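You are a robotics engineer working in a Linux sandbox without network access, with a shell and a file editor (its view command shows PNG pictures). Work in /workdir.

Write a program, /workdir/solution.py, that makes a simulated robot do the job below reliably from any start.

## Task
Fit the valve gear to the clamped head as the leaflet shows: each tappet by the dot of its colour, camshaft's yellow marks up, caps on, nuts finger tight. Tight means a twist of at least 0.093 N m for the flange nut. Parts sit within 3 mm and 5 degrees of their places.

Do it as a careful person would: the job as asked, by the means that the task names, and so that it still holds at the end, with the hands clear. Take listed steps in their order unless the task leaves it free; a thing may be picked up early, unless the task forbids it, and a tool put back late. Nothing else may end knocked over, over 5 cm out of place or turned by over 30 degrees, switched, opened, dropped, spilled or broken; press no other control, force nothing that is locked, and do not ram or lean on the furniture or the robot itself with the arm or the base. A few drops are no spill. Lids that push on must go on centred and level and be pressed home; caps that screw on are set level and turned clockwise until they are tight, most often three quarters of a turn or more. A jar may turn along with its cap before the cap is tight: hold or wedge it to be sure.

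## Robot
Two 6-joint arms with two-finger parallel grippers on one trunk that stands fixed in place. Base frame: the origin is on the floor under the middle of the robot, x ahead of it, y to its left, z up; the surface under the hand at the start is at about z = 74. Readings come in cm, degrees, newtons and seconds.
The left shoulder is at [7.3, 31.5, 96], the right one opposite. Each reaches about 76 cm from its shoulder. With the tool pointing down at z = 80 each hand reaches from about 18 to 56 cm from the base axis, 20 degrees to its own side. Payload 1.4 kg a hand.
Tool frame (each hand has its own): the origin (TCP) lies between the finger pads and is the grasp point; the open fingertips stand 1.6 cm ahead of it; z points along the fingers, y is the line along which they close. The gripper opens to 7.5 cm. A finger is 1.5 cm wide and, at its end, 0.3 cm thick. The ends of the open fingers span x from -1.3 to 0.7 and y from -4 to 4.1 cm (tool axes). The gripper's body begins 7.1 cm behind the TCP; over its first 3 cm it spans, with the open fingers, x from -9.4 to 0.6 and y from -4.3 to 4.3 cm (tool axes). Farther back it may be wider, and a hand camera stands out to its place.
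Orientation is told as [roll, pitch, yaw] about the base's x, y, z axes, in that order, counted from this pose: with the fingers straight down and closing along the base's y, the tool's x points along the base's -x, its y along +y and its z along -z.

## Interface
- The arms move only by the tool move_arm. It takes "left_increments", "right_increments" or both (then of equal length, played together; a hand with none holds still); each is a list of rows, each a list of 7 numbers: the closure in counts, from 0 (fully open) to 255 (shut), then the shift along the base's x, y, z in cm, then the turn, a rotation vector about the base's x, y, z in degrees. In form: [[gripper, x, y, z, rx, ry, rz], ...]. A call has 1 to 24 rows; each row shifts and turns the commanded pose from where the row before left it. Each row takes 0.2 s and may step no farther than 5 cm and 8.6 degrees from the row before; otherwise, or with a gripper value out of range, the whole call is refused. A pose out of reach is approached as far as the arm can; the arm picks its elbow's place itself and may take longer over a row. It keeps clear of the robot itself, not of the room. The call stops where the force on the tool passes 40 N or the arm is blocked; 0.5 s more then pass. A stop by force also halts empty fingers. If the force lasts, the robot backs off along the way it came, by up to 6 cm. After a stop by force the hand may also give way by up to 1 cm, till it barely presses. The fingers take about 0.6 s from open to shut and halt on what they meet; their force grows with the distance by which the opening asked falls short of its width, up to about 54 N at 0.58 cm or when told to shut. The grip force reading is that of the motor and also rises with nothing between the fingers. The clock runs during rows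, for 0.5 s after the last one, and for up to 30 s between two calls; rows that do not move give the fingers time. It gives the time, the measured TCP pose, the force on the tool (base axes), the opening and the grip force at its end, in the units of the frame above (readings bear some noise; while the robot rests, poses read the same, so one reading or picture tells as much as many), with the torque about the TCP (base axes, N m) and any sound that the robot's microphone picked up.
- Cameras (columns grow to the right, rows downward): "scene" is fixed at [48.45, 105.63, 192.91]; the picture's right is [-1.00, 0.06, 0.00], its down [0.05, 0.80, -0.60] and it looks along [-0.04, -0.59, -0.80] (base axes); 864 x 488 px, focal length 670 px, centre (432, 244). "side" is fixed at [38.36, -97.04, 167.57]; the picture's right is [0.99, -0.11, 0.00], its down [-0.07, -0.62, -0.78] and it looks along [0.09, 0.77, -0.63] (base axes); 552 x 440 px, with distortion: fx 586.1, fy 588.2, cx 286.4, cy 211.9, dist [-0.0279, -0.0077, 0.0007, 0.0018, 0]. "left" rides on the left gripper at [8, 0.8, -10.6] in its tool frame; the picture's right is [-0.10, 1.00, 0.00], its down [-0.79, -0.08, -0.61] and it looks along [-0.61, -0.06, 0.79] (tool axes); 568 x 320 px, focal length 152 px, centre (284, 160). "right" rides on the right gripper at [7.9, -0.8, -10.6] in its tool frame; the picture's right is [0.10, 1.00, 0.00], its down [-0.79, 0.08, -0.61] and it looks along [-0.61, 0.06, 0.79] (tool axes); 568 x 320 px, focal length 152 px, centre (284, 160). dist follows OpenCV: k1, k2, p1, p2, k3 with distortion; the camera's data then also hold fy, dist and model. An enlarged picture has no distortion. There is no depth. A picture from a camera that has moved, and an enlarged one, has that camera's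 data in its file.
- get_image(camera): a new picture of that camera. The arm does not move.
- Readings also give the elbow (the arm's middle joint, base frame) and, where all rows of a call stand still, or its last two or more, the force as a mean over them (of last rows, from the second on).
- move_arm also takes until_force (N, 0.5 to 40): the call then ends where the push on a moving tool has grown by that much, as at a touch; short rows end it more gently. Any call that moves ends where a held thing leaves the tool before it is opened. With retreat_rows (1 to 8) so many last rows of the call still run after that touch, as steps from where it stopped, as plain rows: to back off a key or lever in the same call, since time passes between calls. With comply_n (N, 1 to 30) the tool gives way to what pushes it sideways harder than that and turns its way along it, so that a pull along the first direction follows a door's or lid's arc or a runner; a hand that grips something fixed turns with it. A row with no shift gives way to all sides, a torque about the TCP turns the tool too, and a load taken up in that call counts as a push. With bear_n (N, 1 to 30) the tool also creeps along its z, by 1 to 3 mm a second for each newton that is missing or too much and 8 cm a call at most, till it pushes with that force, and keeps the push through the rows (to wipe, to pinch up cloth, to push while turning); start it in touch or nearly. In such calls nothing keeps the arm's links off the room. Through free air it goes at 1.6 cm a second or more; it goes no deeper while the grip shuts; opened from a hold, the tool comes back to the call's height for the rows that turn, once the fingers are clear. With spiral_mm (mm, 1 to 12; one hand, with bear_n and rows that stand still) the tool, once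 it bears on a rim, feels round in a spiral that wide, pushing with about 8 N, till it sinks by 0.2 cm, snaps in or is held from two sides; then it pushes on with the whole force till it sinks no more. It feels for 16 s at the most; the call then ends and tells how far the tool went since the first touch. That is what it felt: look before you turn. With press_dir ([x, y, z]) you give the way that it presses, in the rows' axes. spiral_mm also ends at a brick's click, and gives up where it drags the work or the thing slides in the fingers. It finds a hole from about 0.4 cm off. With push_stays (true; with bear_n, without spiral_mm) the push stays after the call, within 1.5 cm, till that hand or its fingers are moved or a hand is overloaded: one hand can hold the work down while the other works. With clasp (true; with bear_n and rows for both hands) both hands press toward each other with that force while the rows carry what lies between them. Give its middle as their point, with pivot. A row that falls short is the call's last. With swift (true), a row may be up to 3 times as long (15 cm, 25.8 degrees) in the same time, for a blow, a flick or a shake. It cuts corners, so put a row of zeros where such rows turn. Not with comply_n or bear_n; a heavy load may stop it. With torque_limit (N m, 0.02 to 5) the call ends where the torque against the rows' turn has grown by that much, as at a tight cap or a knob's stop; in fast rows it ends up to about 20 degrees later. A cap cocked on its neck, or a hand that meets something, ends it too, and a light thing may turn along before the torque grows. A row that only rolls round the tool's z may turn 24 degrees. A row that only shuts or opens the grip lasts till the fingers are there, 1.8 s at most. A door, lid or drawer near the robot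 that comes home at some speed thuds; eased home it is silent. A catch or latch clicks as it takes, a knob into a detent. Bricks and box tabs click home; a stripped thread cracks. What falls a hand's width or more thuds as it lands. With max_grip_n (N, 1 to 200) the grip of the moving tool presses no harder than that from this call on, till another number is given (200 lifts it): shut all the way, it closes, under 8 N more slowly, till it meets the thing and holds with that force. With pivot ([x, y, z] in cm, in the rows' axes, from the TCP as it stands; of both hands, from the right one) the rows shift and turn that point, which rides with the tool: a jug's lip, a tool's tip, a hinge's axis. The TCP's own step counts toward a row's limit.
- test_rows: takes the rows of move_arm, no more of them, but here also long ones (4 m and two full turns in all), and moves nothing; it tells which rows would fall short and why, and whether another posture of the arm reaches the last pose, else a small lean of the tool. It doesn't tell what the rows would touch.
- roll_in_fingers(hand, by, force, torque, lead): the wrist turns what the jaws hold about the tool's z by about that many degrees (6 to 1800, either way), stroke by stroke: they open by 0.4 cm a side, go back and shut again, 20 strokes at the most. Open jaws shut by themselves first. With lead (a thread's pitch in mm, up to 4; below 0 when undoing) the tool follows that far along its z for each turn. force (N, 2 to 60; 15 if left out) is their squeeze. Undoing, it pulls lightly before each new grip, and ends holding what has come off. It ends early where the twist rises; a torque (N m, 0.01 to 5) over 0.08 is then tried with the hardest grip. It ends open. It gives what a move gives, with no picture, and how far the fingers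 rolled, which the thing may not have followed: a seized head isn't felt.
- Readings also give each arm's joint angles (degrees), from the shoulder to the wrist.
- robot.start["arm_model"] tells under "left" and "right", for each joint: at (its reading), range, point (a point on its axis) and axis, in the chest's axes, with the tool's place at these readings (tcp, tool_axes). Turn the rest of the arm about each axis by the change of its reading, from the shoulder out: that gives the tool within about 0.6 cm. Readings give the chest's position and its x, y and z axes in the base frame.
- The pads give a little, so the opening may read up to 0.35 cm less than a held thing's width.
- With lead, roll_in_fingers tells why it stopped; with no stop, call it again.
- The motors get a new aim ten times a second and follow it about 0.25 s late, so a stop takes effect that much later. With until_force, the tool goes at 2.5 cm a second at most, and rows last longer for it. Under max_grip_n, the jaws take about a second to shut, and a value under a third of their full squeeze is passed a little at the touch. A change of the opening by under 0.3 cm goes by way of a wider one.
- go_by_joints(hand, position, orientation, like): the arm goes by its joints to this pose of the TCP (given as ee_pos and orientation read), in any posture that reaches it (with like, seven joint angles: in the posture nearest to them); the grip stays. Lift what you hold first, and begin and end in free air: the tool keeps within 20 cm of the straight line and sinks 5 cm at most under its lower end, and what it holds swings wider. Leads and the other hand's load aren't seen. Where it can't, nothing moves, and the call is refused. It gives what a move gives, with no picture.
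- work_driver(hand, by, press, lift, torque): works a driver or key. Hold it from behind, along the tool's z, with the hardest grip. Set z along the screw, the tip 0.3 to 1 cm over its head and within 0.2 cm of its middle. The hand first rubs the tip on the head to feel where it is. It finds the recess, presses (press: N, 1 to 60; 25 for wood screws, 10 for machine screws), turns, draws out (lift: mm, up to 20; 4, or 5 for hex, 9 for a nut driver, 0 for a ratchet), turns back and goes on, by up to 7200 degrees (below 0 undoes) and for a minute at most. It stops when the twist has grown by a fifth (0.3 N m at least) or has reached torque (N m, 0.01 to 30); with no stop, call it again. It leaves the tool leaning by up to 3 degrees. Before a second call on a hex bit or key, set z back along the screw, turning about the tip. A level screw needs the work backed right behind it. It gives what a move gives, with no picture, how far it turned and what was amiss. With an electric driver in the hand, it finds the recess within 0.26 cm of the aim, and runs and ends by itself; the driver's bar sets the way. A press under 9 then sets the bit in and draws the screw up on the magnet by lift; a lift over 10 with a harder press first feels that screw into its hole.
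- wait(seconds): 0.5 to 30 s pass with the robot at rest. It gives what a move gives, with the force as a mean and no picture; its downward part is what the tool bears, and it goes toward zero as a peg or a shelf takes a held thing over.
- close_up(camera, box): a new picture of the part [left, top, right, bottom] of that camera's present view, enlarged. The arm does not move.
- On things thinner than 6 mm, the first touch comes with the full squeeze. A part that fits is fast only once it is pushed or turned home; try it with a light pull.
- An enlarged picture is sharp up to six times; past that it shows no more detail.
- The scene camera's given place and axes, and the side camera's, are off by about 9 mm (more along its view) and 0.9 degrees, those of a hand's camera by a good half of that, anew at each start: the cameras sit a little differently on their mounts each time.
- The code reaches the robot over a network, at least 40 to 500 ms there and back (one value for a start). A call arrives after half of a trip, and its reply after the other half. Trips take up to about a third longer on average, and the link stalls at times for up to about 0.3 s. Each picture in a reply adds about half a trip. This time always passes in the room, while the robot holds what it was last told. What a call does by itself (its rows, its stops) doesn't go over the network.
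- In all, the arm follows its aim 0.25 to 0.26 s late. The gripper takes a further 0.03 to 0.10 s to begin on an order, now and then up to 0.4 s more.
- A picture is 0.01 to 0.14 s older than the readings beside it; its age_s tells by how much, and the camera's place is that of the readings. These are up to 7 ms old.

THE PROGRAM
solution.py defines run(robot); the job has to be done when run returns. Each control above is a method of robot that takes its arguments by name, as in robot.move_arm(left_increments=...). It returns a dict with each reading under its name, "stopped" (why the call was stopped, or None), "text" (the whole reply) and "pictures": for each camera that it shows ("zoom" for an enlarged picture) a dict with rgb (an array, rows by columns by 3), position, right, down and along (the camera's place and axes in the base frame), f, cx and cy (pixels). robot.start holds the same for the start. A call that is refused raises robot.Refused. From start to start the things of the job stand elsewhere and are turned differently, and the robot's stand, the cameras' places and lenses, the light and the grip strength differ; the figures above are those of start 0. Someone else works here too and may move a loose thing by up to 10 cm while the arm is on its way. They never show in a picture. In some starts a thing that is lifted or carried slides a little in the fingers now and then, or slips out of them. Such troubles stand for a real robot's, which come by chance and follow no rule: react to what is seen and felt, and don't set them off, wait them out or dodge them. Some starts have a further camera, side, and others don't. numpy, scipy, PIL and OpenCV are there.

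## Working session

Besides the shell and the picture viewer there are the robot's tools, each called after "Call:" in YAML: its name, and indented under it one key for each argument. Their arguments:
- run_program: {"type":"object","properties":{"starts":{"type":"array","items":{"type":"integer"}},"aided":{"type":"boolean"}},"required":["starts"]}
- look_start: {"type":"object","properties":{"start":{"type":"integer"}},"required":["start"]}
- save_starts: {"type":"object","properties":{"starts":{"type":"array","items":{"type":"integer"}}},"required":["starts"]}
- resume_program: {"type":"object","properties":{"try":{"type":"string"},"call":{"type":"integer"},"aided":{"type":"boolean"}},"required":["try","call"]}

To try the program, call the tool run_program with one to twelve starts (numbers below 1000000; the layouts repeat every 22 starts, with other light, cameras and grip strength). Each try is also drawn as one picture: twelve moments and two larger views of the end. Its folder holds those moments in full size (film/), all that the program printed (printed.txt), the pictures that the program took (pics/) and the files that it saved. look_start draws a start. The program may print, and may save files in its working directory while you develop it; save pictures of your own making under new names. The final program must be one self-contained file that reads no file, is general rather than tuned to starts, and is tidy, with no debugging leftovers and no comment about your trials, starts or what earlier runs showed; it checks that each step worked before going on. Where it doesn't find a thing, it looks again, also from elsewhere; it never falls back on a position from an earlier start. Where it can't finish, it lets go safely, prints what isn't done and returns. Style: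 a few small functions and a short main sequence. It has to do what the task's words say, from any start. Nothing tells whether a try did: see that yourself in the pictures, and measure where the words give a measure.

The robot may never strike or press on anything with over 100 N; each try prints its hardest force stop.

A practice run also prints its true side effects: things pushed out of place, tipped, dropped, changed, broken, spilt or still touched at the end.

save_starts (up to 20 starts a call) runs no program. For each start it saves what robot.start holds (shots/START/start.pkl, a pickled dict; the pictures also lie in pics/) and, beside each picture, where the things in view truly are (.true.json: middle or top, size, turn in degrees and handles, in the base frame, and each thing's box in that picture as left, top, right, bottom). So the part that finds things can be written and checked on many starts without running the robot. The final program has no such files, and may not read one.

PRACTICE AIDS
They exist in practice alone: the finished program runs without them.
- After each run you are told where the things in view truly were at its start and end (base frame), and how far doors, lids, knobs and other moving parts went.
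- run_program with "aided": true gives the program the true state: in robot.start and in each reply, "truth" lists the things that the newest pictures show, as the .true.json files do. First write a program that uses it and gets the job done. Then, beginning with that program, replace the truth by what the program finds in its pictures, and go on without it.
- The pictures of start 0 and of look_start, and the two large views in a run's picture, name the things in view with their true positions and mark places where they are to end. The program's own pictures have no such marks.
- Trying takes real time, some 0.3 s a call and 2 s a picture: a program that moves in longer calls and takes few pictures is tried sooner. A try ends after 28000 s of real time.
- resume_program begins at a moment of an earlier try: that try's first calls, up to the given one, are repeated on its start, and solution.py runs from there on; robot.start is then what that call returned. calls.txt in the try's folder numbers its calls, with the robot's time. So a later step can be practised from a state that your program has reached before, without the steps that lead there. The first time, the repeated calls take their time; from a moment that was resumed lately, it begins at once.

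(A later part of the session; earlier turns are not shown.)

```bash
cd /workdir && ls -la . src && cat src/a_geo.py src/b_kin.py
```

```text
.:
total 148
drwxr-xr-x  9 agent agent 4096 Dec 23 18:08 .
drwxr-xr-x 22 root  root  4096 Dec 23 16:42 ..
drwxr-xr-x  2 agent agent 4096 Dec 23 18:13 __pycache__
-rw-r--r--  1 agent agent 1229 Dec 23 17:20 base0.py
-rw-r--r--  1 agent agent 3033 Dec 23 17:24 cal1.py
-rw-r--r--  1 agent agent  978 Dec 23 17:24 cal2.py
-rw-r--r--  1 agent agent 1261 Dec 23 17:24 cal3.py
-rw-r--r--  1 agent agent  217 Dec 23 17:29 dev.py
-rw-r--r--  1 agent agent 1025 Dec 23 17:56 dims.py
-rw-r--r--  1 agent agent 5447 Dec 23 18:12 exp.py
-rw-r--r--  1 agent agent 1339 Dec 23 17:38 exp_base.py
-rw-r--r--  1 agent agent 3338 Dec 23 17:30 exp_cal.py
-rw-r--r--  1 agent agent 3276 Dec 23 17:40 feas.py
-rw-r--r--  1 agent agent 1749 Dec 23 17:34 fitarm.py
-rw-r--r--  1 agent agent  991 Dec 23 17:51 fitarm2.py
-rw-r--r--  1 agent agent 3007 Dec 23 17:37 fitfinger.py
-rw-r--r--  1 agent agent 2492 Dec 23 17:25 geo.py
-rw-r--r--  1 agent agent  988 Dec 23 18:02 harness.py
-rw-r--r--  1 agent agent 1262 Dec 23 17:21 kin.py
-rw-r--r--  1 agent agent  698 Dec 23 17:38 lag.py
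-rw-r--r--  1 agent agent  766 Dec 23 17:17 mont.py
drwxr-xr-x  2 agent agent 4096 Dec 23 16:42 pics
drwxr-xr-x 19 agent agent 4096 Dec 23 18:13 runs
drwxr-xr-x 42 agent agent 4096 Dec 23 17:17 shots
-rw-r--r--  1 agent agent 1798 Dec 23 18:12 solution.py
drwxr-xr-x  2 agent agent 4096 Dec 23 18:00 src
drwxr-xr-x  3 agent agent 4096 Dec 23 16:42 start0
-rw-r--r--  1 agent agent  814 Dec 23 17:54 t1.py
-rw-r--r--  1 agent agent 1219 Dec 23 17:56 t2.py
-rw-r--r--  1 agent agent  933 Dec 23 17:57 t3.py
-rw-r--r--  1 agent agent  803 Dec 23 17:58 t4.py
-rw-r--r--  1 agent agent  629 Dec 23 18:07 t5.py
-rw-r--r--  1 agent agent  465 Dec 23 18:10 t6.py
drwxr-xr-x  3 agent agent 4096 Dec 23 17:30 tmp
-rw-r--r--  1 agent agent  218 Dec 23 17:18 truth.py
-rw-r--r--  1 agent agent  357 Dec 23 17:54 viz.py

src:
total 56
drwxr-xr-x 2 agent agent  4096 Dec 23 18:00 .
drwxr-xr-x 9 agent agent  4096 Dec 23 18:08 ..
-rw-r--r-- 1 agent agent 10324 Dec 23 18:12 a_geo.py
-rw-r--r-- 1 agent agent  2465 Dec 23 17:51 b_kin.py
-rw-r--r-- 1 agent agent 10080 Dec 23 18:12 c_shapes.py
-rw-r--r-- 1 agent agent  7974 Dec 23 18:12 d_arm.py
-rw-r--r-- 1 agent agent  1240 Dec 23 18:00 e_find.py
-rw-r--r-- 1 agent agent  5052 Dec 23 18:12 f_plan.py
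"""Fits tappets, camshaft, caps and nuts to the clamped cylinder head.

Lengths are in cm and angles in degrees. The world frame is the head's own: its origin lies on the
bench under the head's middle, y runs along the bores away from the red fork, and z points up.
Every picture is placed in that frame by the dots and bolt holes on the head's deck.
"""
from functools import lru_cache
from itertools import product

import cv2
import numpy as np
from numpy.linalg import inv, norm
from scipy.optimize import least_squares
from scipy.spatial import ConvexHull
from scipy.spatial.transform import Rotation

# ---------------------------------------------------------------- dimensions

BENCH_IN_BASE = 74.0
DECK = 8.1
BORES = np.array([-16.0, -11.9, -6.7, -2.6, 2.6, 6.7, 11.9, 16.0])
DOTS = np.array([(-3.0, y, DECK) for y in BORES])
BOLT_HOLES = np.array([(x, y, DECK) for x in (-4.8, 4.8) for y in (-16.6, -9.3, -3, 3, 9.3, 16.6)])
PEDESTALS = (0.0, -19.5, 19.5)
BEARING = DECK + 2.9
STUD_X, STUD_TOP = 2.6, DECK + 5.85
X, Y, Z = np.eye(3)


# ---------------------------------------------------------------- poses

def unit(v):
    return v / norm(v, axis=-1, keepdims=True)


def turn(vectors):
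    """The rotation matrices of rotation vectors."""
    vectors = np.array(vectors, float)
    return Rotation.from_rotvec(vectors.reshape(-1, 3), degrees=True).as_matrix().reshape(vectors.shape + (3,))


def turn_of(frames):
    vectors = Rotation.from_matrix(frames[..., :3, :3].reshape(-1, 3, 3)).as_rotvec(degrees=True)
    return vectors.reshape(frames.shape[:-2] + (3,))


def pose(position=(0, 0, 0), rotation=np.eye(3)):
    """Frames as 4 x 4 matrices. Like the functions below, it takes one or a whole stack."""
    frames = np.zeros(np.broadcast_shapes(np.shape(position)[:-1], rotation.shape[:-2]) + (4, 4))
    frames[..., :3, :3], frames[..., :3, 3], frames[..., 3, 3] = rotation[..., :3, :3], position, 1
    return frames


def raised(frames, height):
    return pose(np.multiply.outer(height, Z)) @ frames


def turned(vectors):
    return pose(rotation=turn(vectors))


def frame_of(step):
    """The frame of six numbers: a shift and a rotation vector."""
    return pose(step[..., :3], turn(step[..., 3:]))


def step_of(frames):
    return np.concatenate([frames[..., :3, 3], turn_of(frames)], -1)


def carry(frames, points):
    shifts = frames[:3, 3] if frames.ndim == 2 else frames[..., None, :3, 3]
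    return np.asarray(points, float) @ np.swapaxes(frames[..., :3, :3], -1, -2) + shifts


def gap(a, b):
    """Distance and angle between frames."""
    step = step_of(inv(a) @ b)
    return norm(step[..., :3], axis=-1), norm(step[..., 3:], axis=-1)


def angle_between(a, b):
    return np.degrees(np.arccos(np.clip((unit(a) * unit(b)).sum(-1), -1, 1)))


def combinations(*values):
    """Every way to take one value from each list, a row each."""
    return np.stack(np.meshgrid(*values, indexing="ij"), -1).reshape(-1, len(values)).astype(float)


def spread(reach, step):
    return np.arange(-reach, reach + step / 2, step)


# ---------------------------------------------------------------- pictures

class View:
    """A picture, its camera's frame, and the shapes with their frames that screen things from it."""

    def __init__(self, picture):
        self.rgb = picture["rgb"].astype(np.float32)
        self.f, self.centre = picture["f"], np.array([picture["cx"], picture["cy"]])
        self.size = np.array(self.rgb.shape[1::-1])
        u, _, v = np.linalg.svd(np.array([picture[axis] for axis in ("right", "down", "along")]).T)
        self.frame, self.screens = pose(picture["position"], u @ v), []
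        shades = np.log(self.rgb + 20) @ np.float32([[0.33, 1.2, -0.7], [0.34, 0, 1.4], [0.33, -1.2, -0.7]])
        self.shades = {0: cv2.GaussianBlur(shades, (0, 0), 0.8)}

    @property
    def eye(self):
        return self.frame[:3, 3]

    def project(self, points, frame=None):
        local = carry(inv(self.frame if frame is None else frame), points)
        return self.centre + self.f * local[..., :2] / np.maximum(local[..., 2:], 1e-3)

    def at_height(self, pixels, height):
        flat = (np.asarray(pixels, float) - self.centre) / self.f
        rays = np.concatenate([flat, np.ones_like(flat[..., :1])], -1) @ self.frame[:3, :3].T
        return self.eye + rays * (height - self.eye[2]) / np.minimum(rays[..., 2:], -1e-3)

    def pixel_at(self, points):
        """The size of a pixel at about these points."""
        return np.mean(np.abs((points - self.eye) @ self.frame[:3, 2])) / self.f

    def holds(self, pixels, border=3):
        return ((pixels > border) & (pixels < self.size - border)).all(-1)

    def shows(self, points, swell=0.08):
        shown = self.holds(self.project(points))
        for shape, frame in self.screens:
            shown[shown] = ~shape.hides(frame, self.eye, points[shown], swell)
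        return shown

    def softened(self, length, points):
        """Brightness and hue, blurred by about this length at those points."""
        level = int(max(0, round(2 * np.log2(length / self.pixel_at(points)))))
        if level not in self.shades:
            self.shades[level] = cv2.GaussianBlur(self.shades[0], (0, 0), 0.8 * 2 ** (level / 2))
        return self.shades[level]

    def colours(self, pixels, image=None):
        """The colours at a two-dimensional array of pixel places."""
        places = np.clip(pixels - 0.5, -9, 9999).astype(np.float32)
        return cv2.remap(self.rgb if image is None else image, places, None, cv2.INTER_LINEAR,
                         borderMode=cv2.BORDER_REPLICATE)

    def plan(self, xs, ys, height, image=None):
        """The picture as it lies on a level plane, rows along x and columns along y."""
        return self.colours(self.project(combinations(xs, ys, [height]).reshape(len(xs), len(ys), 3)), image)


def greenness(rgb):
    return (rgb[..., 1] - (rgb[..., 0] + rgb[..., 2]) / 2) / (rgb.sum(-1) / 3 + 25)


def peak(scores):
    """The place of a score map's highest value, to a fraction of a cell, and that value."""
    at = np.array(np.unravel_index(scores.argmax(), scores.shape))
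    if (at == 0).any() or (at == np.array(scores.shape) - 1).any():
        return at.astype(float), 0.0
    top = scores[tuple(at)]
    before, after = (np.array([scores[tuple(at + way * step)] for step in np.eye(2, dtype=int)]) for way in (-1, 1))
    return at + 0.5 * (before - after) / np.minimum(before + after - 2 * top, -1e-9), top


# ---------------------------------------------------------------- placing a camera by the head

def disc_scores(view, cell, margin):
    """How much each spot of the deck looks like a bolt hole and like a dot, and the spots' x and y."""
    xs, ys = np.arange(-6 - margin, 6 + margin, cell), np.arange(-18 - margin, 18 + margin, cell)
    deck = view.plan(xs, ys, DECK)
    maps = []
    for image, radius, half, least in ((np.log(deck.max(-1) + 20), 0.5, 0.75, 0.06), (greenness(deck), 0.7, 0.8, 0.04)):
        n = int(round(half / cell))
        distance = np.hypot(*np.mgrid[-n:n + 1, -n:n + 1]) * cell
        disc = np.clip((distance - radius) / 0.12, -0.5, 0.5).astype(np.float32)
        disc = (disc - disc.mean()) / disc.std() / disc.size
        box = (2 * n + 1,) * 2
        contrast = np.sqrt(np.maximum(cv2.blur(image ** 2, box) - cv2.blur(image, box) ** 2, least ** 2))
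        maps.append(cv2.filter2D(image, -1, disc) / contrast)
    return maps, xs, ys


def deck_marks(view, reach, least):
    """The deck's discs found within reach of where the view expects them: their places and their pixels."""
    cell = 0.05 if reach < 0.5 else 0.1
    maps, xs, ys = disc_scores(view, cell, reach + 0.3)
    n = int(round(reach / cell))
    places, pixels = [], []
    for scores, discs in zip(maps, (BOLT_HOLES, DOTS)):
        for disc in discs:
            i, j = np.abs(xs - disc[0]).argmin() - n, np.abs(ys - disc[1]).argmin() - n
            at, score = peak(scores[i:i + 2 * n + 1, j:j + 2 * n + 1])
            pixel = view.project([xs[i] + at[0] * cell, ys[j] + at[1] * cell, DECK])
            if score > least and view.holds(pixel, 4):
                places.append(disc)
                pixels.append(pixel)
    return np.reshape(places, (-1, 3)), np.reshape(pixels, (-1, 2))


def slide_onto_deck(view, reach):
    """Shifts and swivels the view's camera to where the deck's discs match best."""
    cell = 0.1
    maps, xs, ys = disc_scores(view, cell, reach + 3)
    maps = [cv2.GaussianBlur(cv2.dilate(np.maximum(m - 0.5, 0), np.ones((7, 7))), (0, 0), 2) for m in maps]
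    n, best = int(reach / cell), (-1,)
    for yaw in np.arange(-8, 8.1, 1.0):
        total = 0
        for scores, discs in zip(maps, (BOLT_HOLES, DOTS)):
            for x, y, _ in discs @ turn(yaw * Z).T:
                i, j = int(round((x - xs[0]) / cell)), int(round((y - ys[0]) / cell))
                total = total + scores[i - n:i + n + 1, j - n:j + n + 1]
        at = np.array(np.unravel_index(total.argmax(), total.shape))
        best = max(best, (total.max(), yaw, *((at - n) * cell)))
    view.frame = inv(pose([best[2], best[3], 0], turn(best[1] * Z))) @ view.frame


def place_view(view, doubt):
    """Corrects the view's frame by the deck; doubt is how far off the deck may seem. Returns the marks used."""
    guess = view.frame
    if doubt > 1:
        slide_onto_deck(view, doubt)
    slack = np.array([doubt] * 3 + [2 * doubt] * 3)
    for reach, least, noise in ((0.9, 0.65, 0.15), (0.6, 0.7, 0.06), (0.3, 0.8, 0.02), (0.2, 0.8, 0.012))[doubt <= 1:]:
        places, pixels = deck_marks(view, reach, least)
        if len(places) < 4:
            break
        scale = norm(places - view.eye, axis=1, keepdims=True) / view.f

        so_far = step_of(inv(guess) @ view.frame)

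        def misses(more):
            off = (view.project(places, guess @ frame_of(so_far + more)) - pixels) * scale / noise
            return np.r_[off.ravel(), (so_far + more) / slack]

        fit = least_squares(misses, np.zeros(6), loss="cauchy", f_scale=2)
        view.frame = guess @ frame_of(so_far + fit.x)
        good = norm(fit.fun[:-6].reshape(-1, 2), axis=1) < 5
    else:
        if good.sum() >= 5 and np.ptp(places[good, 0]) > 1:
            return places[good], pixels[good]
    view.frame = guess
    return None
# ---------------------------------------------------------------- the arms' geometry

DOWN = np.diag([-1.0, 1.0, -1.0, 1.0])
SHOULDERS = {"left": np.array([6.0, 30.0, 96.0]), "right": np.array([6.0, -30.0, 96.0])}
UPPER_ARM, FOREARM, ELBOW_BEND, WRIST, HAND, CRANK = 26.4, 25.22, 13.77, 7.4, 16.63, 4.4
JOINT_AXES = np.array([Z, Y, Y, Y, -X, Z])
JOINT_STEPS = np.array([0 * X, 2 * X, UPPER_ARM * Z, FOREARM * Z, WRIST * Z, 0 * Z])
JOINT_ZEROS = np.array([0, 0, -ELBOW_BEND, ELBOW_BEND, 0, 0])
JOINT_RANGE = np.array([[-100, -45, 32, -85, -75, -114], [100, 112, 168, 85, 75, 114]])


def joints_for(tools):
    """Joint angles for tool frames given from the shoulder. Out of reach, the elbow comes out straight."""
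    along, across = tools[..., :3, 2], tools[..., :3, 0]
    wrist = tools[..., :3, 3] - HAND * along - CRANK * across
    swing = np.arctan2(wrist[..., 1], wrist[..., 0])
    out = np.stack([np.cos(swing), np.sin(swing), 0 * swing], -1)
    aside = np.cross(Z, out)
    pitch = np.arctan2((along * out).sum(-1), along[..., 2]) % (2 * np.pi)
    r = (wrist * out).sum(-1) - WRIST * np.sin(pitch) - 2
    h = wrist[..., 2] - WRIST * np.cos(pitch)
    bend = np.arccos(np.clip((r ** 2 + h ** 2 - UPPER_ARM ** 2 - FOREARM ** 2) / (2 * UPPER_ARM * FOREARM), -1, 1))
    lift = np.arctan2(r, h) - np.arctan2(FOREARM * np.sin(bend), UPPER_ARM + FOREARM * np.cos(bend))
    elbow = bend + np.radians(ELBOW_BEND)
    unrolled = np.cross(aside, np.sin(pitch)[..., None] * out + np.cos(pitch)[..., None] * Z)
    roll = np.arctan2((across * np.cross(along, unrolled)).sum(-1), (across * unrolled).sum(-1))
    lean = np.arcsin(np.clip((along * aside).sum(-1), -1, 1))
    return np.degrees(np.stack([swing, lift, elbow, pitch - lift - elbow, lean, roll], -1))


def links(joints):
    """The frames of the six joints and of the tool, from the shoulder."""
    steps = pose(JOINT_STEPS, turn(JOINT_AXES * (joints + JOINT_ZEROS)[..., None]))
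    frames = [steps[..., 0, :, :]]
    for i in range(1, 6):
        frames.append(frames[-1] @ steps[..., i, :, :])
    return frames + [frames[-1] @ pose([CRANK, 0, HAND])]


def levers(joints):
    """The lever by which the hand's weight pulls on each joint."""
    frames = links(joints)
    weight = frames[5][..., :3, 3] + 4 * frames[5][..., :3, 2]
    return np.stack([np.cross(frame[..., :3, :3] @ axis, weight - frame[..., :3, 3])[..., 2]
                     for frame, axis in zip(frames, JOINT_AXES)], -1)
```

```bash
cd /workdir && cat src/c_shapes.py src/d_arm.py
```

```text
# ---------------------------------------------------------------- shapes

class Shape:
    """Convex pieces, and lines drawn on them as (points, the way they face). Points are spread along all edges."""

    def __init__(self, pieces, lines=(), spacing=0.2):
        hulls = [ConvexHull(piece) for piece in pieces]
        self.pieces = [(hull.points[hull.vertices], np.unique(hull.equations.round(4), axis=0)) for hull in hulls]
        edges = [(a, b, facing, facing) for line, facing in lines for a, b in zip(line, line[1:])]
        for hull in hulls:
            for i, k in np.argwhere(hull.neighbors > np.arange(hull.nsimplex)[:, None]):
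                faces = hull.equations[[i, hull.neighbors[i, k]], :3]
                if faces[0] @ faces[1] < 0.9999:
                    edges.append((*hull.points[np.delete(hull.simplices[i], k)], *faces))
        edges = np.array(edges, float)
        counts = np.maximum(np.round(norm(edges[:, 1] - edges[:, 0], axis=1) / spacing), 1).astype(int)
        edges = np.repeat(edges, counts, axis=0)
        self.steps = (edges[:, 1] - edges[:, 0]) / np.repeat(counts, counts)[:, None]
        self.points = edges[:, 0] + self.steps * np.concatenate([np.arange(n) + 0.5 for n in counts])[:, None]
        self.faces = edges[:, 2:]
        bends = angle_between(edges[:, 2], edges[:, 3])
        self.sharp = (bends > 25) | (bends < 0.1)

    def hides(self, frame, eye, points, swell):
        """Which points lie behind this shape, grown by swell, as seen from the eye."""
        eye, points = carry(inv(frame), eye), carry(inv(frame), points)
        hidden = np.zeros(len(points), bool)
        for _, planes in self.pieces:
            slopes = (points - eye) @ planes[:, :3].T + 1e-9
            crossings = (swell - eye @ planes[:, :3].T - planes[:, 3]) / slopes
            enters = np.where(slopes < 0, crossings, 0).max(1)
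            hidden |= enters < np.where(slopes > 0, crossings, 1).min(1, initial=1)
        return hidden


def block(xs, ys, zs):
    return combinations(xs, ys, zs)


def ring(radius, centre=(0, 0, 0), sides=40):
    """A level polygon round a circle, with its first corner repeated at the end."""
    angles = np.linspace(0, 2 * np.pi, sides + 1)
    return np.c_[np.cos(angles), np.sin(angles), 0 * angles] * radius / np.cos(np.pi / sides) + centre


def lathed(*profile, centre=(0, 0), sides=40):
    """An upright round piece from pairs of radius and height."""
    return np.vstack([ring(radius, (*centre, z), sides)[1:] for radius, z in profile])


def along_y(piece):
    return piece @ turn(-90 * X).T


FINGER_PROFILE = np.array([(1.6, -0.75, 0.29), (-1.1, -3.4, 0.76), (-2.4, -4.8, 1.3), (-3.5, -6.8, 1.76),
                           (-4.6, -9.4, 2.8), (-7.0, -9.4, 2.8)])  # z, back edge, thickness
TIP, FINGER_FRONT = 1.6, 0.6
PALM = block((-9.4, 0.6), (-4.5, 4.5), (-6, -10))


@lru_cache
def hand_shape(opening):
    rungs = [block((back, FINGER_FRONT), (opening / 2, opening / 2 + thickness), [z])
             for z, back, thickness in FINGER_PROFILE]
    pieces = [np.vstack(rungs[a:b]) * (1, side, 1) for a, b in ((0, 2), (1, 4), (3, 6)) for side in (-1, 1)]
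    return Shape(pieces + [PALM], spacing=9)


def finger_outline(opening):
    """The edges of the fingers that the hand's camera sees against the background."""
    lines = [[(FINGER_FRONT, thickness, z) for z, _, thickness in FINGER_PROFILE[[0, 1, 3]]]]
    lines += [[(FINGER_FRONT, 0.03, TIP), (FINGER_FRONT, 0.17, TIP)]]
    lines += [[(-1.1, 0.01, 1.24), (-3.4, 0.1, -1.64)]] * (opening > 3.5)
    return Shape([], [((line + Y * opening / 2) * (1, side, 1), X - Z) for line in lines for side in (-1, 1)])


TAPPET = Shape([lathed((1.5, 0), (1.55, 0.05), (1.55, 2.55), (1.5, 2.6))])
CAP = Shape([block((-3.8, 3.8), (-0.9, 0.9), (0, 2))], [(ring(0.5, (x, 0, 2), 16), Z) for x in (-STUD_X, STUD_X)])
NUT = Shape([lathed((0.85, 0), (0.85, 0.2), sides=24), lathed((0.65, 0.2), (0.65, 1.35), sides=6)],
            [(ring(0.41, 1.35 * Z, 16), Z)], spacing=0.15)

LOBES = [along_y(np.vstack([lathed((1.58, y - 0.65), (1.58, y + 0.65), sides=24),
                            lathed((0.95, y - 0.65), (0.95, y + 0.65), centre=(0, -1.33), sides=16)])) @ turn(nose * Y).T
         for y, nose in zip(BORES, (135, -135, -45, -135, 135, 45, -45, 45))]
YELLOW_MARKS = [block((-0.45, 0.45), (-23.2, -21.45), [1.1]), block((-0.4, 0.4), (20.9, 21.85), [2.1])]
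CAMSHAFT = Shape(LOBES + [along_y(lathed(*profile, sides=24)) for profile in (
    ((1.19, -21.3), (1.19, 20.45)), ((1.69, 18.03), (1.69, 18.28), (1.4, 18.5)), ((1.6, 20.45), (2.08, 20.9), (2.08, 21.85)))]
    + [block((-0.55, 0.55), (-23.35, -21.3), (-1.1, 1.1))], [(mark[[0, 1, 3, 2, 0]], Z) for mark in YELLOW_MARKS], spacing=0.4)
REST = Shape([block((-2.9, 2.9), (-12, 12), (0, 0.9))]
             + [block((-2.4, 2.4), (y - 0.7, y + 0.7), (0, 4.6)) for y in (-9.3, 9.3)], spacing=9)
LEAFLET = Shape([block((0, 0.4), (-20.7, 20.7), (0, 30)) @ turn(30 * Y).T + 0.4 * Z], spacing=1)
TRUNK = Shape([block((-8, 17), (-44, 44), (80, 87))] + [lathed((5.5, 87), (5.5, 101), centre=shoulder[:2], sides=8)
                                                        for shoulder in SHOULDERS.values()], spacing=99)

PEDESTAL_PIECES = [block(xs, (y - 0.9, y + 0.9), (DECK, top)) for y in PEDESTALS
                   for xs, top in (((-3.8, -1.2), BEARING), ((-1.2, 1.2), BEARING - 1.2), ((1.2, 3.8), BEARING))]
STUDS = [(x, y) for y in PEDESTALS for x in (-STUD_X, STUD_X)]
HEAD = Shape([block((-7.3, 7.3), (-21, 21), (0, DECK)), block((-7.9, 7.9), (-19, 19), (0, DECK - 1)),
              block((-2.3, 2.3), (-23, -21), (4, DECK + 4.1))]
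             + [block((x - 1.2, x + 1.2), (-23.6, 23.6), (0, 1.6)) for x in (-4.8, 4.8)]
             + [block((x - 0.45, x + 0.45), (-20, 20), (DECK, DECK + 0.5)) for x in (-6.6, 6.6)]
             + [lathed((0.4, BEARING), (0.4, STUD_TOP), centre=stud, sides=8) for stud in STUDS]
             + PEDESTAL_PIECES, spacing=9)


# ---------------------------------------------------------------- fitting a shape to a picture

def edges_seen(view, shape, frame):
    """The shape's edges as the view shows them: points, the ways across them, and their lengths in the picture."""
    rays = unit(shape.points - carry(inv(frame), view.eye))
    front = (rays[:, None] * shape.faces).sum(-1) < 0
    seen = np.flatnonzero(np.where(shape.sharp, front.any(1), front[:, 0] != front[:, 1]))
    points = carry(frame, shape.points[seen])
    shown = view.shows(points) & ~shape.hides(frame, view.eye, points, -0.02)
    across = np.cross(rays[seen], shape.steps[seen])[shown] @ frame[:3, :3].T
    return points[shown], unit(across), norm(across, axis=1)


def strength(change):
    """How much a change of colour looks like an edge, from 0 to 1."""
    squared = (change ** 2).sum(-1)
    return squared / (squared + 0.12 ** 2)


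def search_shape(sights, frame, steps, cell, pivot):
    """The step about the pivot that lays the shape best on the pictures' edges. A sight is a view and a shape."""
    scores = 0
    for view, shape in sights:
        points, across, lengths = (part[::2] for part in edges_seen(view, shape, frame))
        if len(points):
            image = view.softened(0.5 * cell, points)
            moves = pivot @ frame_of(steps) @ inv(pivot)
            inner, outer = (view.colours(view.project(carry(moves, points + way * cell * across)), image)
                            for way in (-0.7, 0.7))
            scores = scores + np.sqrt(norm(inner - outer, axis=-1)) @ lengths
    return steps[np.argmax(scores)]


def edges_near(view, shape, frame, offsets):
    """For each edge point that the view shows, how strong an edge lies at each of these offsets across it."""
    points, across, lengths = edges_seen(view, shape, frame)
    if not len(points):
        return points, across, lengths, np.zeros((0, len(offsets)))
    image = view.softened(offsets[1] - offsets[0], points)
    width = max(offsets[1] - offsets[0], view.pixel_at(points)) * 1.5
    inner, outer = (view.colours(view.project(points[:, None] + across[:, None] * (offsets + way)[:, None]), image)
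                    for way in (-width, width))
    found = strength(inner - outer)
    crests = (found > np.roll(found, 1, 1)) & (found >= np.roll(found, -1, 1))
    crests[:, [0, -1]] = False
    return points, across, lengths, found * crests


def fit_shape(sights, guess, slack, pivot=None, steps=None, cell=0.12):
    """Fits a shape to pictures. slack tells how far it may shift and turn in the pivot's axes; steps are tried first.

    Returns its frame and the share of its edges that the pictures bear out.
    """
    pivot = guess if pivot is None else pivot
    step = np.zeros(6) if steps is None else search_shape(sights, guess, steps, cell, pivot)
    stiffness = 1 / np.maximum(slack, 1e-4) ** 2
    finest = max(0.02, 0.7 * min(view.pixel_at(guess[:3, 3]) for view, _ in sights))
    for blur in np.geomspace(max(cell, finest), finest, 4):
        anchor, offsets = pivot @ frame_of(step), np.linspace(-3.5, 3.5, 41) * blur
        points, across, lengths, found = map(np.concatenate, zip(
            *(edges_near(view, shape, anchor @ inv(pivot) @ guess, offsets) for view, shape in sights)))
        if len(points) < 8:
            return guess, 0.0
        across = across @ anchor[:3, :3]
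        effects = np.c_[across, np.radians(np.cross(carry(inv(anchor), points), across))]
        change = np.zeros(6)
        for _ in range(8):
            votes = found * np.exp(-0.5 * ((offsets - (effects @ change)[:, None]) / blur) ** 2)
            votes *= (lengths / (votes.sum(1) + 0.15) / blur ** 2)[:, None]
            change = np.linalg.solve(effects.T * votes.sum(1) @ effects + np.diag(stiffness),
                                     effects.T @ votes @ offsets - stiffness * step)
        step = step_of(frame_of(step) @ frame_of(change))
    borne_out = (found * (np.abs(offsets - (effects @ change)[:, None]) < 2 * blur)).max(1)
    return pivot @ frame_of(step) @ inv(pivot) @ guess, borne_out @ lengths / lengths.sum()


# ---------------------------------------------------------------- an arm with its hand and camera

FULL_OPENING = 7.5
ERROR_SLACK = np.array([[3, 3, 1, 1, 1, 1], [1, 1, 1, 4, 3, 3], [0.02, 0.02, 0.02, 0.06, 0.12, 0.02],
                        [0.1, 0.1, 0.1, 0.3, 0.3, 0.3]])  # of stand, joint zeros, sag per cm of lever, and hand
FRICTION_LAG = np.array([0.15, 0.28, 0.15, 0.17, 0.2, 0.2])
SIGHT_SLACK = np.array([0.06, 0.06, 0.06, 0.15, 0.15, 0.15])


def close_up(robot, camera, lens, points, widest=1.0):
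    """An enlarged picture round these points. The lens is a whole view of that camera, put in its present place."""
    pixels = np.clip(lens.project(points), 0, lens.size)
    size = lens.size * np.clip((np.ptp(pixels, axis=0) / lens.size).max(), 1 / 6, widest)
    corner = np.clip((pixels.min(0) + pixels.max(0) - size) / 2, 0, lens.size - size)
    return View(robot.close_up(camera=camera, box=[*corner.tolist(), *(corner + size).tolist()])["pictures"]["zoom"])


class Arm:
    """Moves one hand in the world frame. Each look at the deck teaches it how its readings differ from the truth."""

    def __init__(self, robot, side, head):
        self.robot, self.side = robot, side
        self.stand = pose(SHOULDERS[side] - head)
        self.errors, self.trim, self.sights = np.zeros((4, 6)), np.zeros(6), []
        self.closure, self.lead = 0, np.zeros(6)
        self.note(robot.start)
        self.lens = View(robot.start["pictures"][side])
        self.mount = self.told_mount = inv(pose(SHOULDERS[side]) @ links(self.joints)[-1]) @ self.lens.frame

    def note(self, reply):
        rotation = Rotation.from_euler("xyz", reply[self.side + "_orientation"], degrees=True).as_matrix()
        self.joints = joints_for(pose(np.array(reply[self.side + "_ee_pos"]) - SHOULDERS[self.side], rotation) @ DOWN)
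        self.opening, self.stopped = reply[self.side + "_opening"], reply.get("stopped")
        self.force = np.array(reply[self.side + "_force"])

    # ---- where the tool truly is

    def modelled(self, joints, errors):
        stand, zeros, sag, hand = errors.reshape(4, 6)
        return self.stand @ frame_of(stand) @ links(joints + zeros + sag * levers(joints))[-1] @ frame_of(hand)

    def tools_at(self, joints):
        """The tool's true frames at these readings: the model, trimmed near the place of the latest look."""
        latest = self.sights[-1][0] if self.sights else self.joints
        nearness = np.exp(-(((joints - latest) / (15, 20, 30, 40, 40, 120)) ** 2).sum(-1, keepdims=True))
        return self.modelled(joints, self.errors) @ frame_of(nearness * self.trim)

    def joints_at(self, tools):
        """The readings at which the tool truly has these frames."""
        to_shoulder = inv(self.stand @ frame_of(self.errors[0]))
        joints = ideal = joints_for(to_shoulder @ tools)
        for _ in range(2):
            joints = joints + ideal - joints_for(to_shoulder @ self.tools_at(joints))
        return joints

    @property
    def tool(self):
        return self.tools_at(self.joints)

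    def learn(self, view):
        """Fits the model anew to all views that the deck has placed."""
        self.sights.append((self.joints, view.frame))
        joints, cameras = map(np.array, zip(*self.sights))
        from_seen = self.mount @ inv(cameras)

        def misses(errors):
            off = step_of(from_seen @ self.modelled(joints, errors)) / SIGHT_SLACK
            return np.r_[off.ravel(), errors / ERROR_SLACK.ravel()]

        self.errors = least_squares(misses, self.errors.ravel(), x_scale=ERROR_SLACK.ravel(), max_nfev=4).x.reshape(4, 6)
        self.trim = step_of(inv(self.modelled(self.joints, self.errors)) @ view.frame @ inv(self.mount))

    # ---- looking

    def aim_lens(self):
        self.lens.frame = self.tool @ self.mount
        self.lens.screens = [(hand_shape(round(self.opening, 1)), self.tool)]

    def look(self, points, screens=(), widest=1.0):
        """A close-up of these points."""
        self.aim_lens()
        view = close_up(self.robot, self.side, self.lens, points, widest)
        self.joints = joints_for(pose(-SHOULDERS[self.side]) @ view.frame @ inv(self.told_mount))
        self.aim_lens()
        view.frame, view.screens = self.lens.frame, self.lens.screens + list(screens)
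        return view

    def sight_deck(self, screens=(), doubt=0.4):
        """Corrects the model by a look at the deck. Returns that view, or None if too little of the deck shows."""
        self.aim_lens()
        self.lens.screens += screens
        marks = np.vstack([DOTS, BOLT_HOLES])
        marks = marks[self.lens.shows(marks + 0.15 * Z) & (angle_between(self.lens.eye - marks, Z) < 68)]
        if len(marks) < 5:
            return None
        nearest = marks[np.argsort(norm(marks - self.tool[:3, 3], axis=1))[:20 if doubt > 1 else 12]]
        view = self.look(np.vstack([nearest + (1 + doubt) * way for way in (X, -X, Y, -Y)]), screens, 0.7)
        if not place_view(view, doubt):
            return None
        self.learn(view)
        return view

    def find_fingers(self):
        """Corrects the camera's mount by the fingers' outlines. Tells how well they matched."""
        sights = []
        for opening in (FULL_OPENING, 4.6, 2.2):
            self.set_opening(opening)
            view = self.look(carry(self.tool, block((-1, 1), (-5.6, 5.6), (-1, 2.5))))
            view.frame, view.screens = self.mount, []
            sights.append((view, finger_outline(self.opening)))
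        steps = combinations(*[spread(1.35, 0.15)] * 3, [0], [0], [0])
        tool, match = fit_shape(sights, np.eye(4), [0.7] * 3 + [0.3] * 3, steps=steps, cell=0.15)
        self.mount = inv(tool) @ self.mount
        return match

    # ---- moving

    def rows_along(self, route, pace, rest=2):
        """Rows that lead through a list of joint readings, straight in joint space, at about pace cm a row."""
        path = [self.joints[None]]
        for start, goal in zip([self.joints, *route], route):
            tools = links(np.linspace(start, goal, 9))[-1]
            shifts, turns = gap(tools[:-1], tools[1:])
            count = int(8 * max(shifts.max() / pace, turns.max() / 7.2)) + 1
            path.append(np.linspace(start, goal, count + 1)[1:])
        path = np.vstack(path + [route[-1]] * rest)
        leads = [self.lead]
        for step in np.diff(path, axis=0):
            leads.append(np.clip(leads[-1] + 3 * step, -FRICTION_LAG, FRICTION_LAG))
        self.lead = leads[-1]
        tools = links(path + leads)[-1]
        return np.c_[np.full(len(tools) - 1, self.closure), np.diff(tools[:, :3, 3], axis=0),
                     turn_of(tools[1:] @ inv(tools[:-1]))]

    def play(self, rows, **how):
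        """Plays rows, and tells whether they ran to their end."""
        for first in range(0, len(rows), 24):
            self.note(self.robot.move_arm(**{self.side + "_increments": rows[first:first + 24].tolist()}, **how))
            if self.stopped:
                return False
        return True

    def still_rows(self, count):
        return np.c_[np.full(count, self.closure), np.zeros((count, 6))]

    def move(self, *tools, pace=1.0, **how):
        return self.play(self.rows_along(self.joints_at(np.array(tools)), pace), **how)

    def glide(self, tool, within=0.07):
        """Comes down to the frame in shrinking steps, each of which takes out what the last one missed."""
        for _ in range(4):
            while (height := self.tool[2, 3] - tool[2, 3]) > 0.08:
                if not self.move(raised(tool, max(0.55 * height - 0.12, 0))):
                    return False
            if norm((self.tool - tool)[:2, 3]) < within and height > -0.12:
                break
            self.move(raised(tool, 0.5))
        return True

    def set_opening(self, opening, **how):
        self.closure = int(round(255 * np.clip(1 - opening / FULL_OPENING, 0, 1)))
        return self.play(self.still_rows(1), **how)
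```

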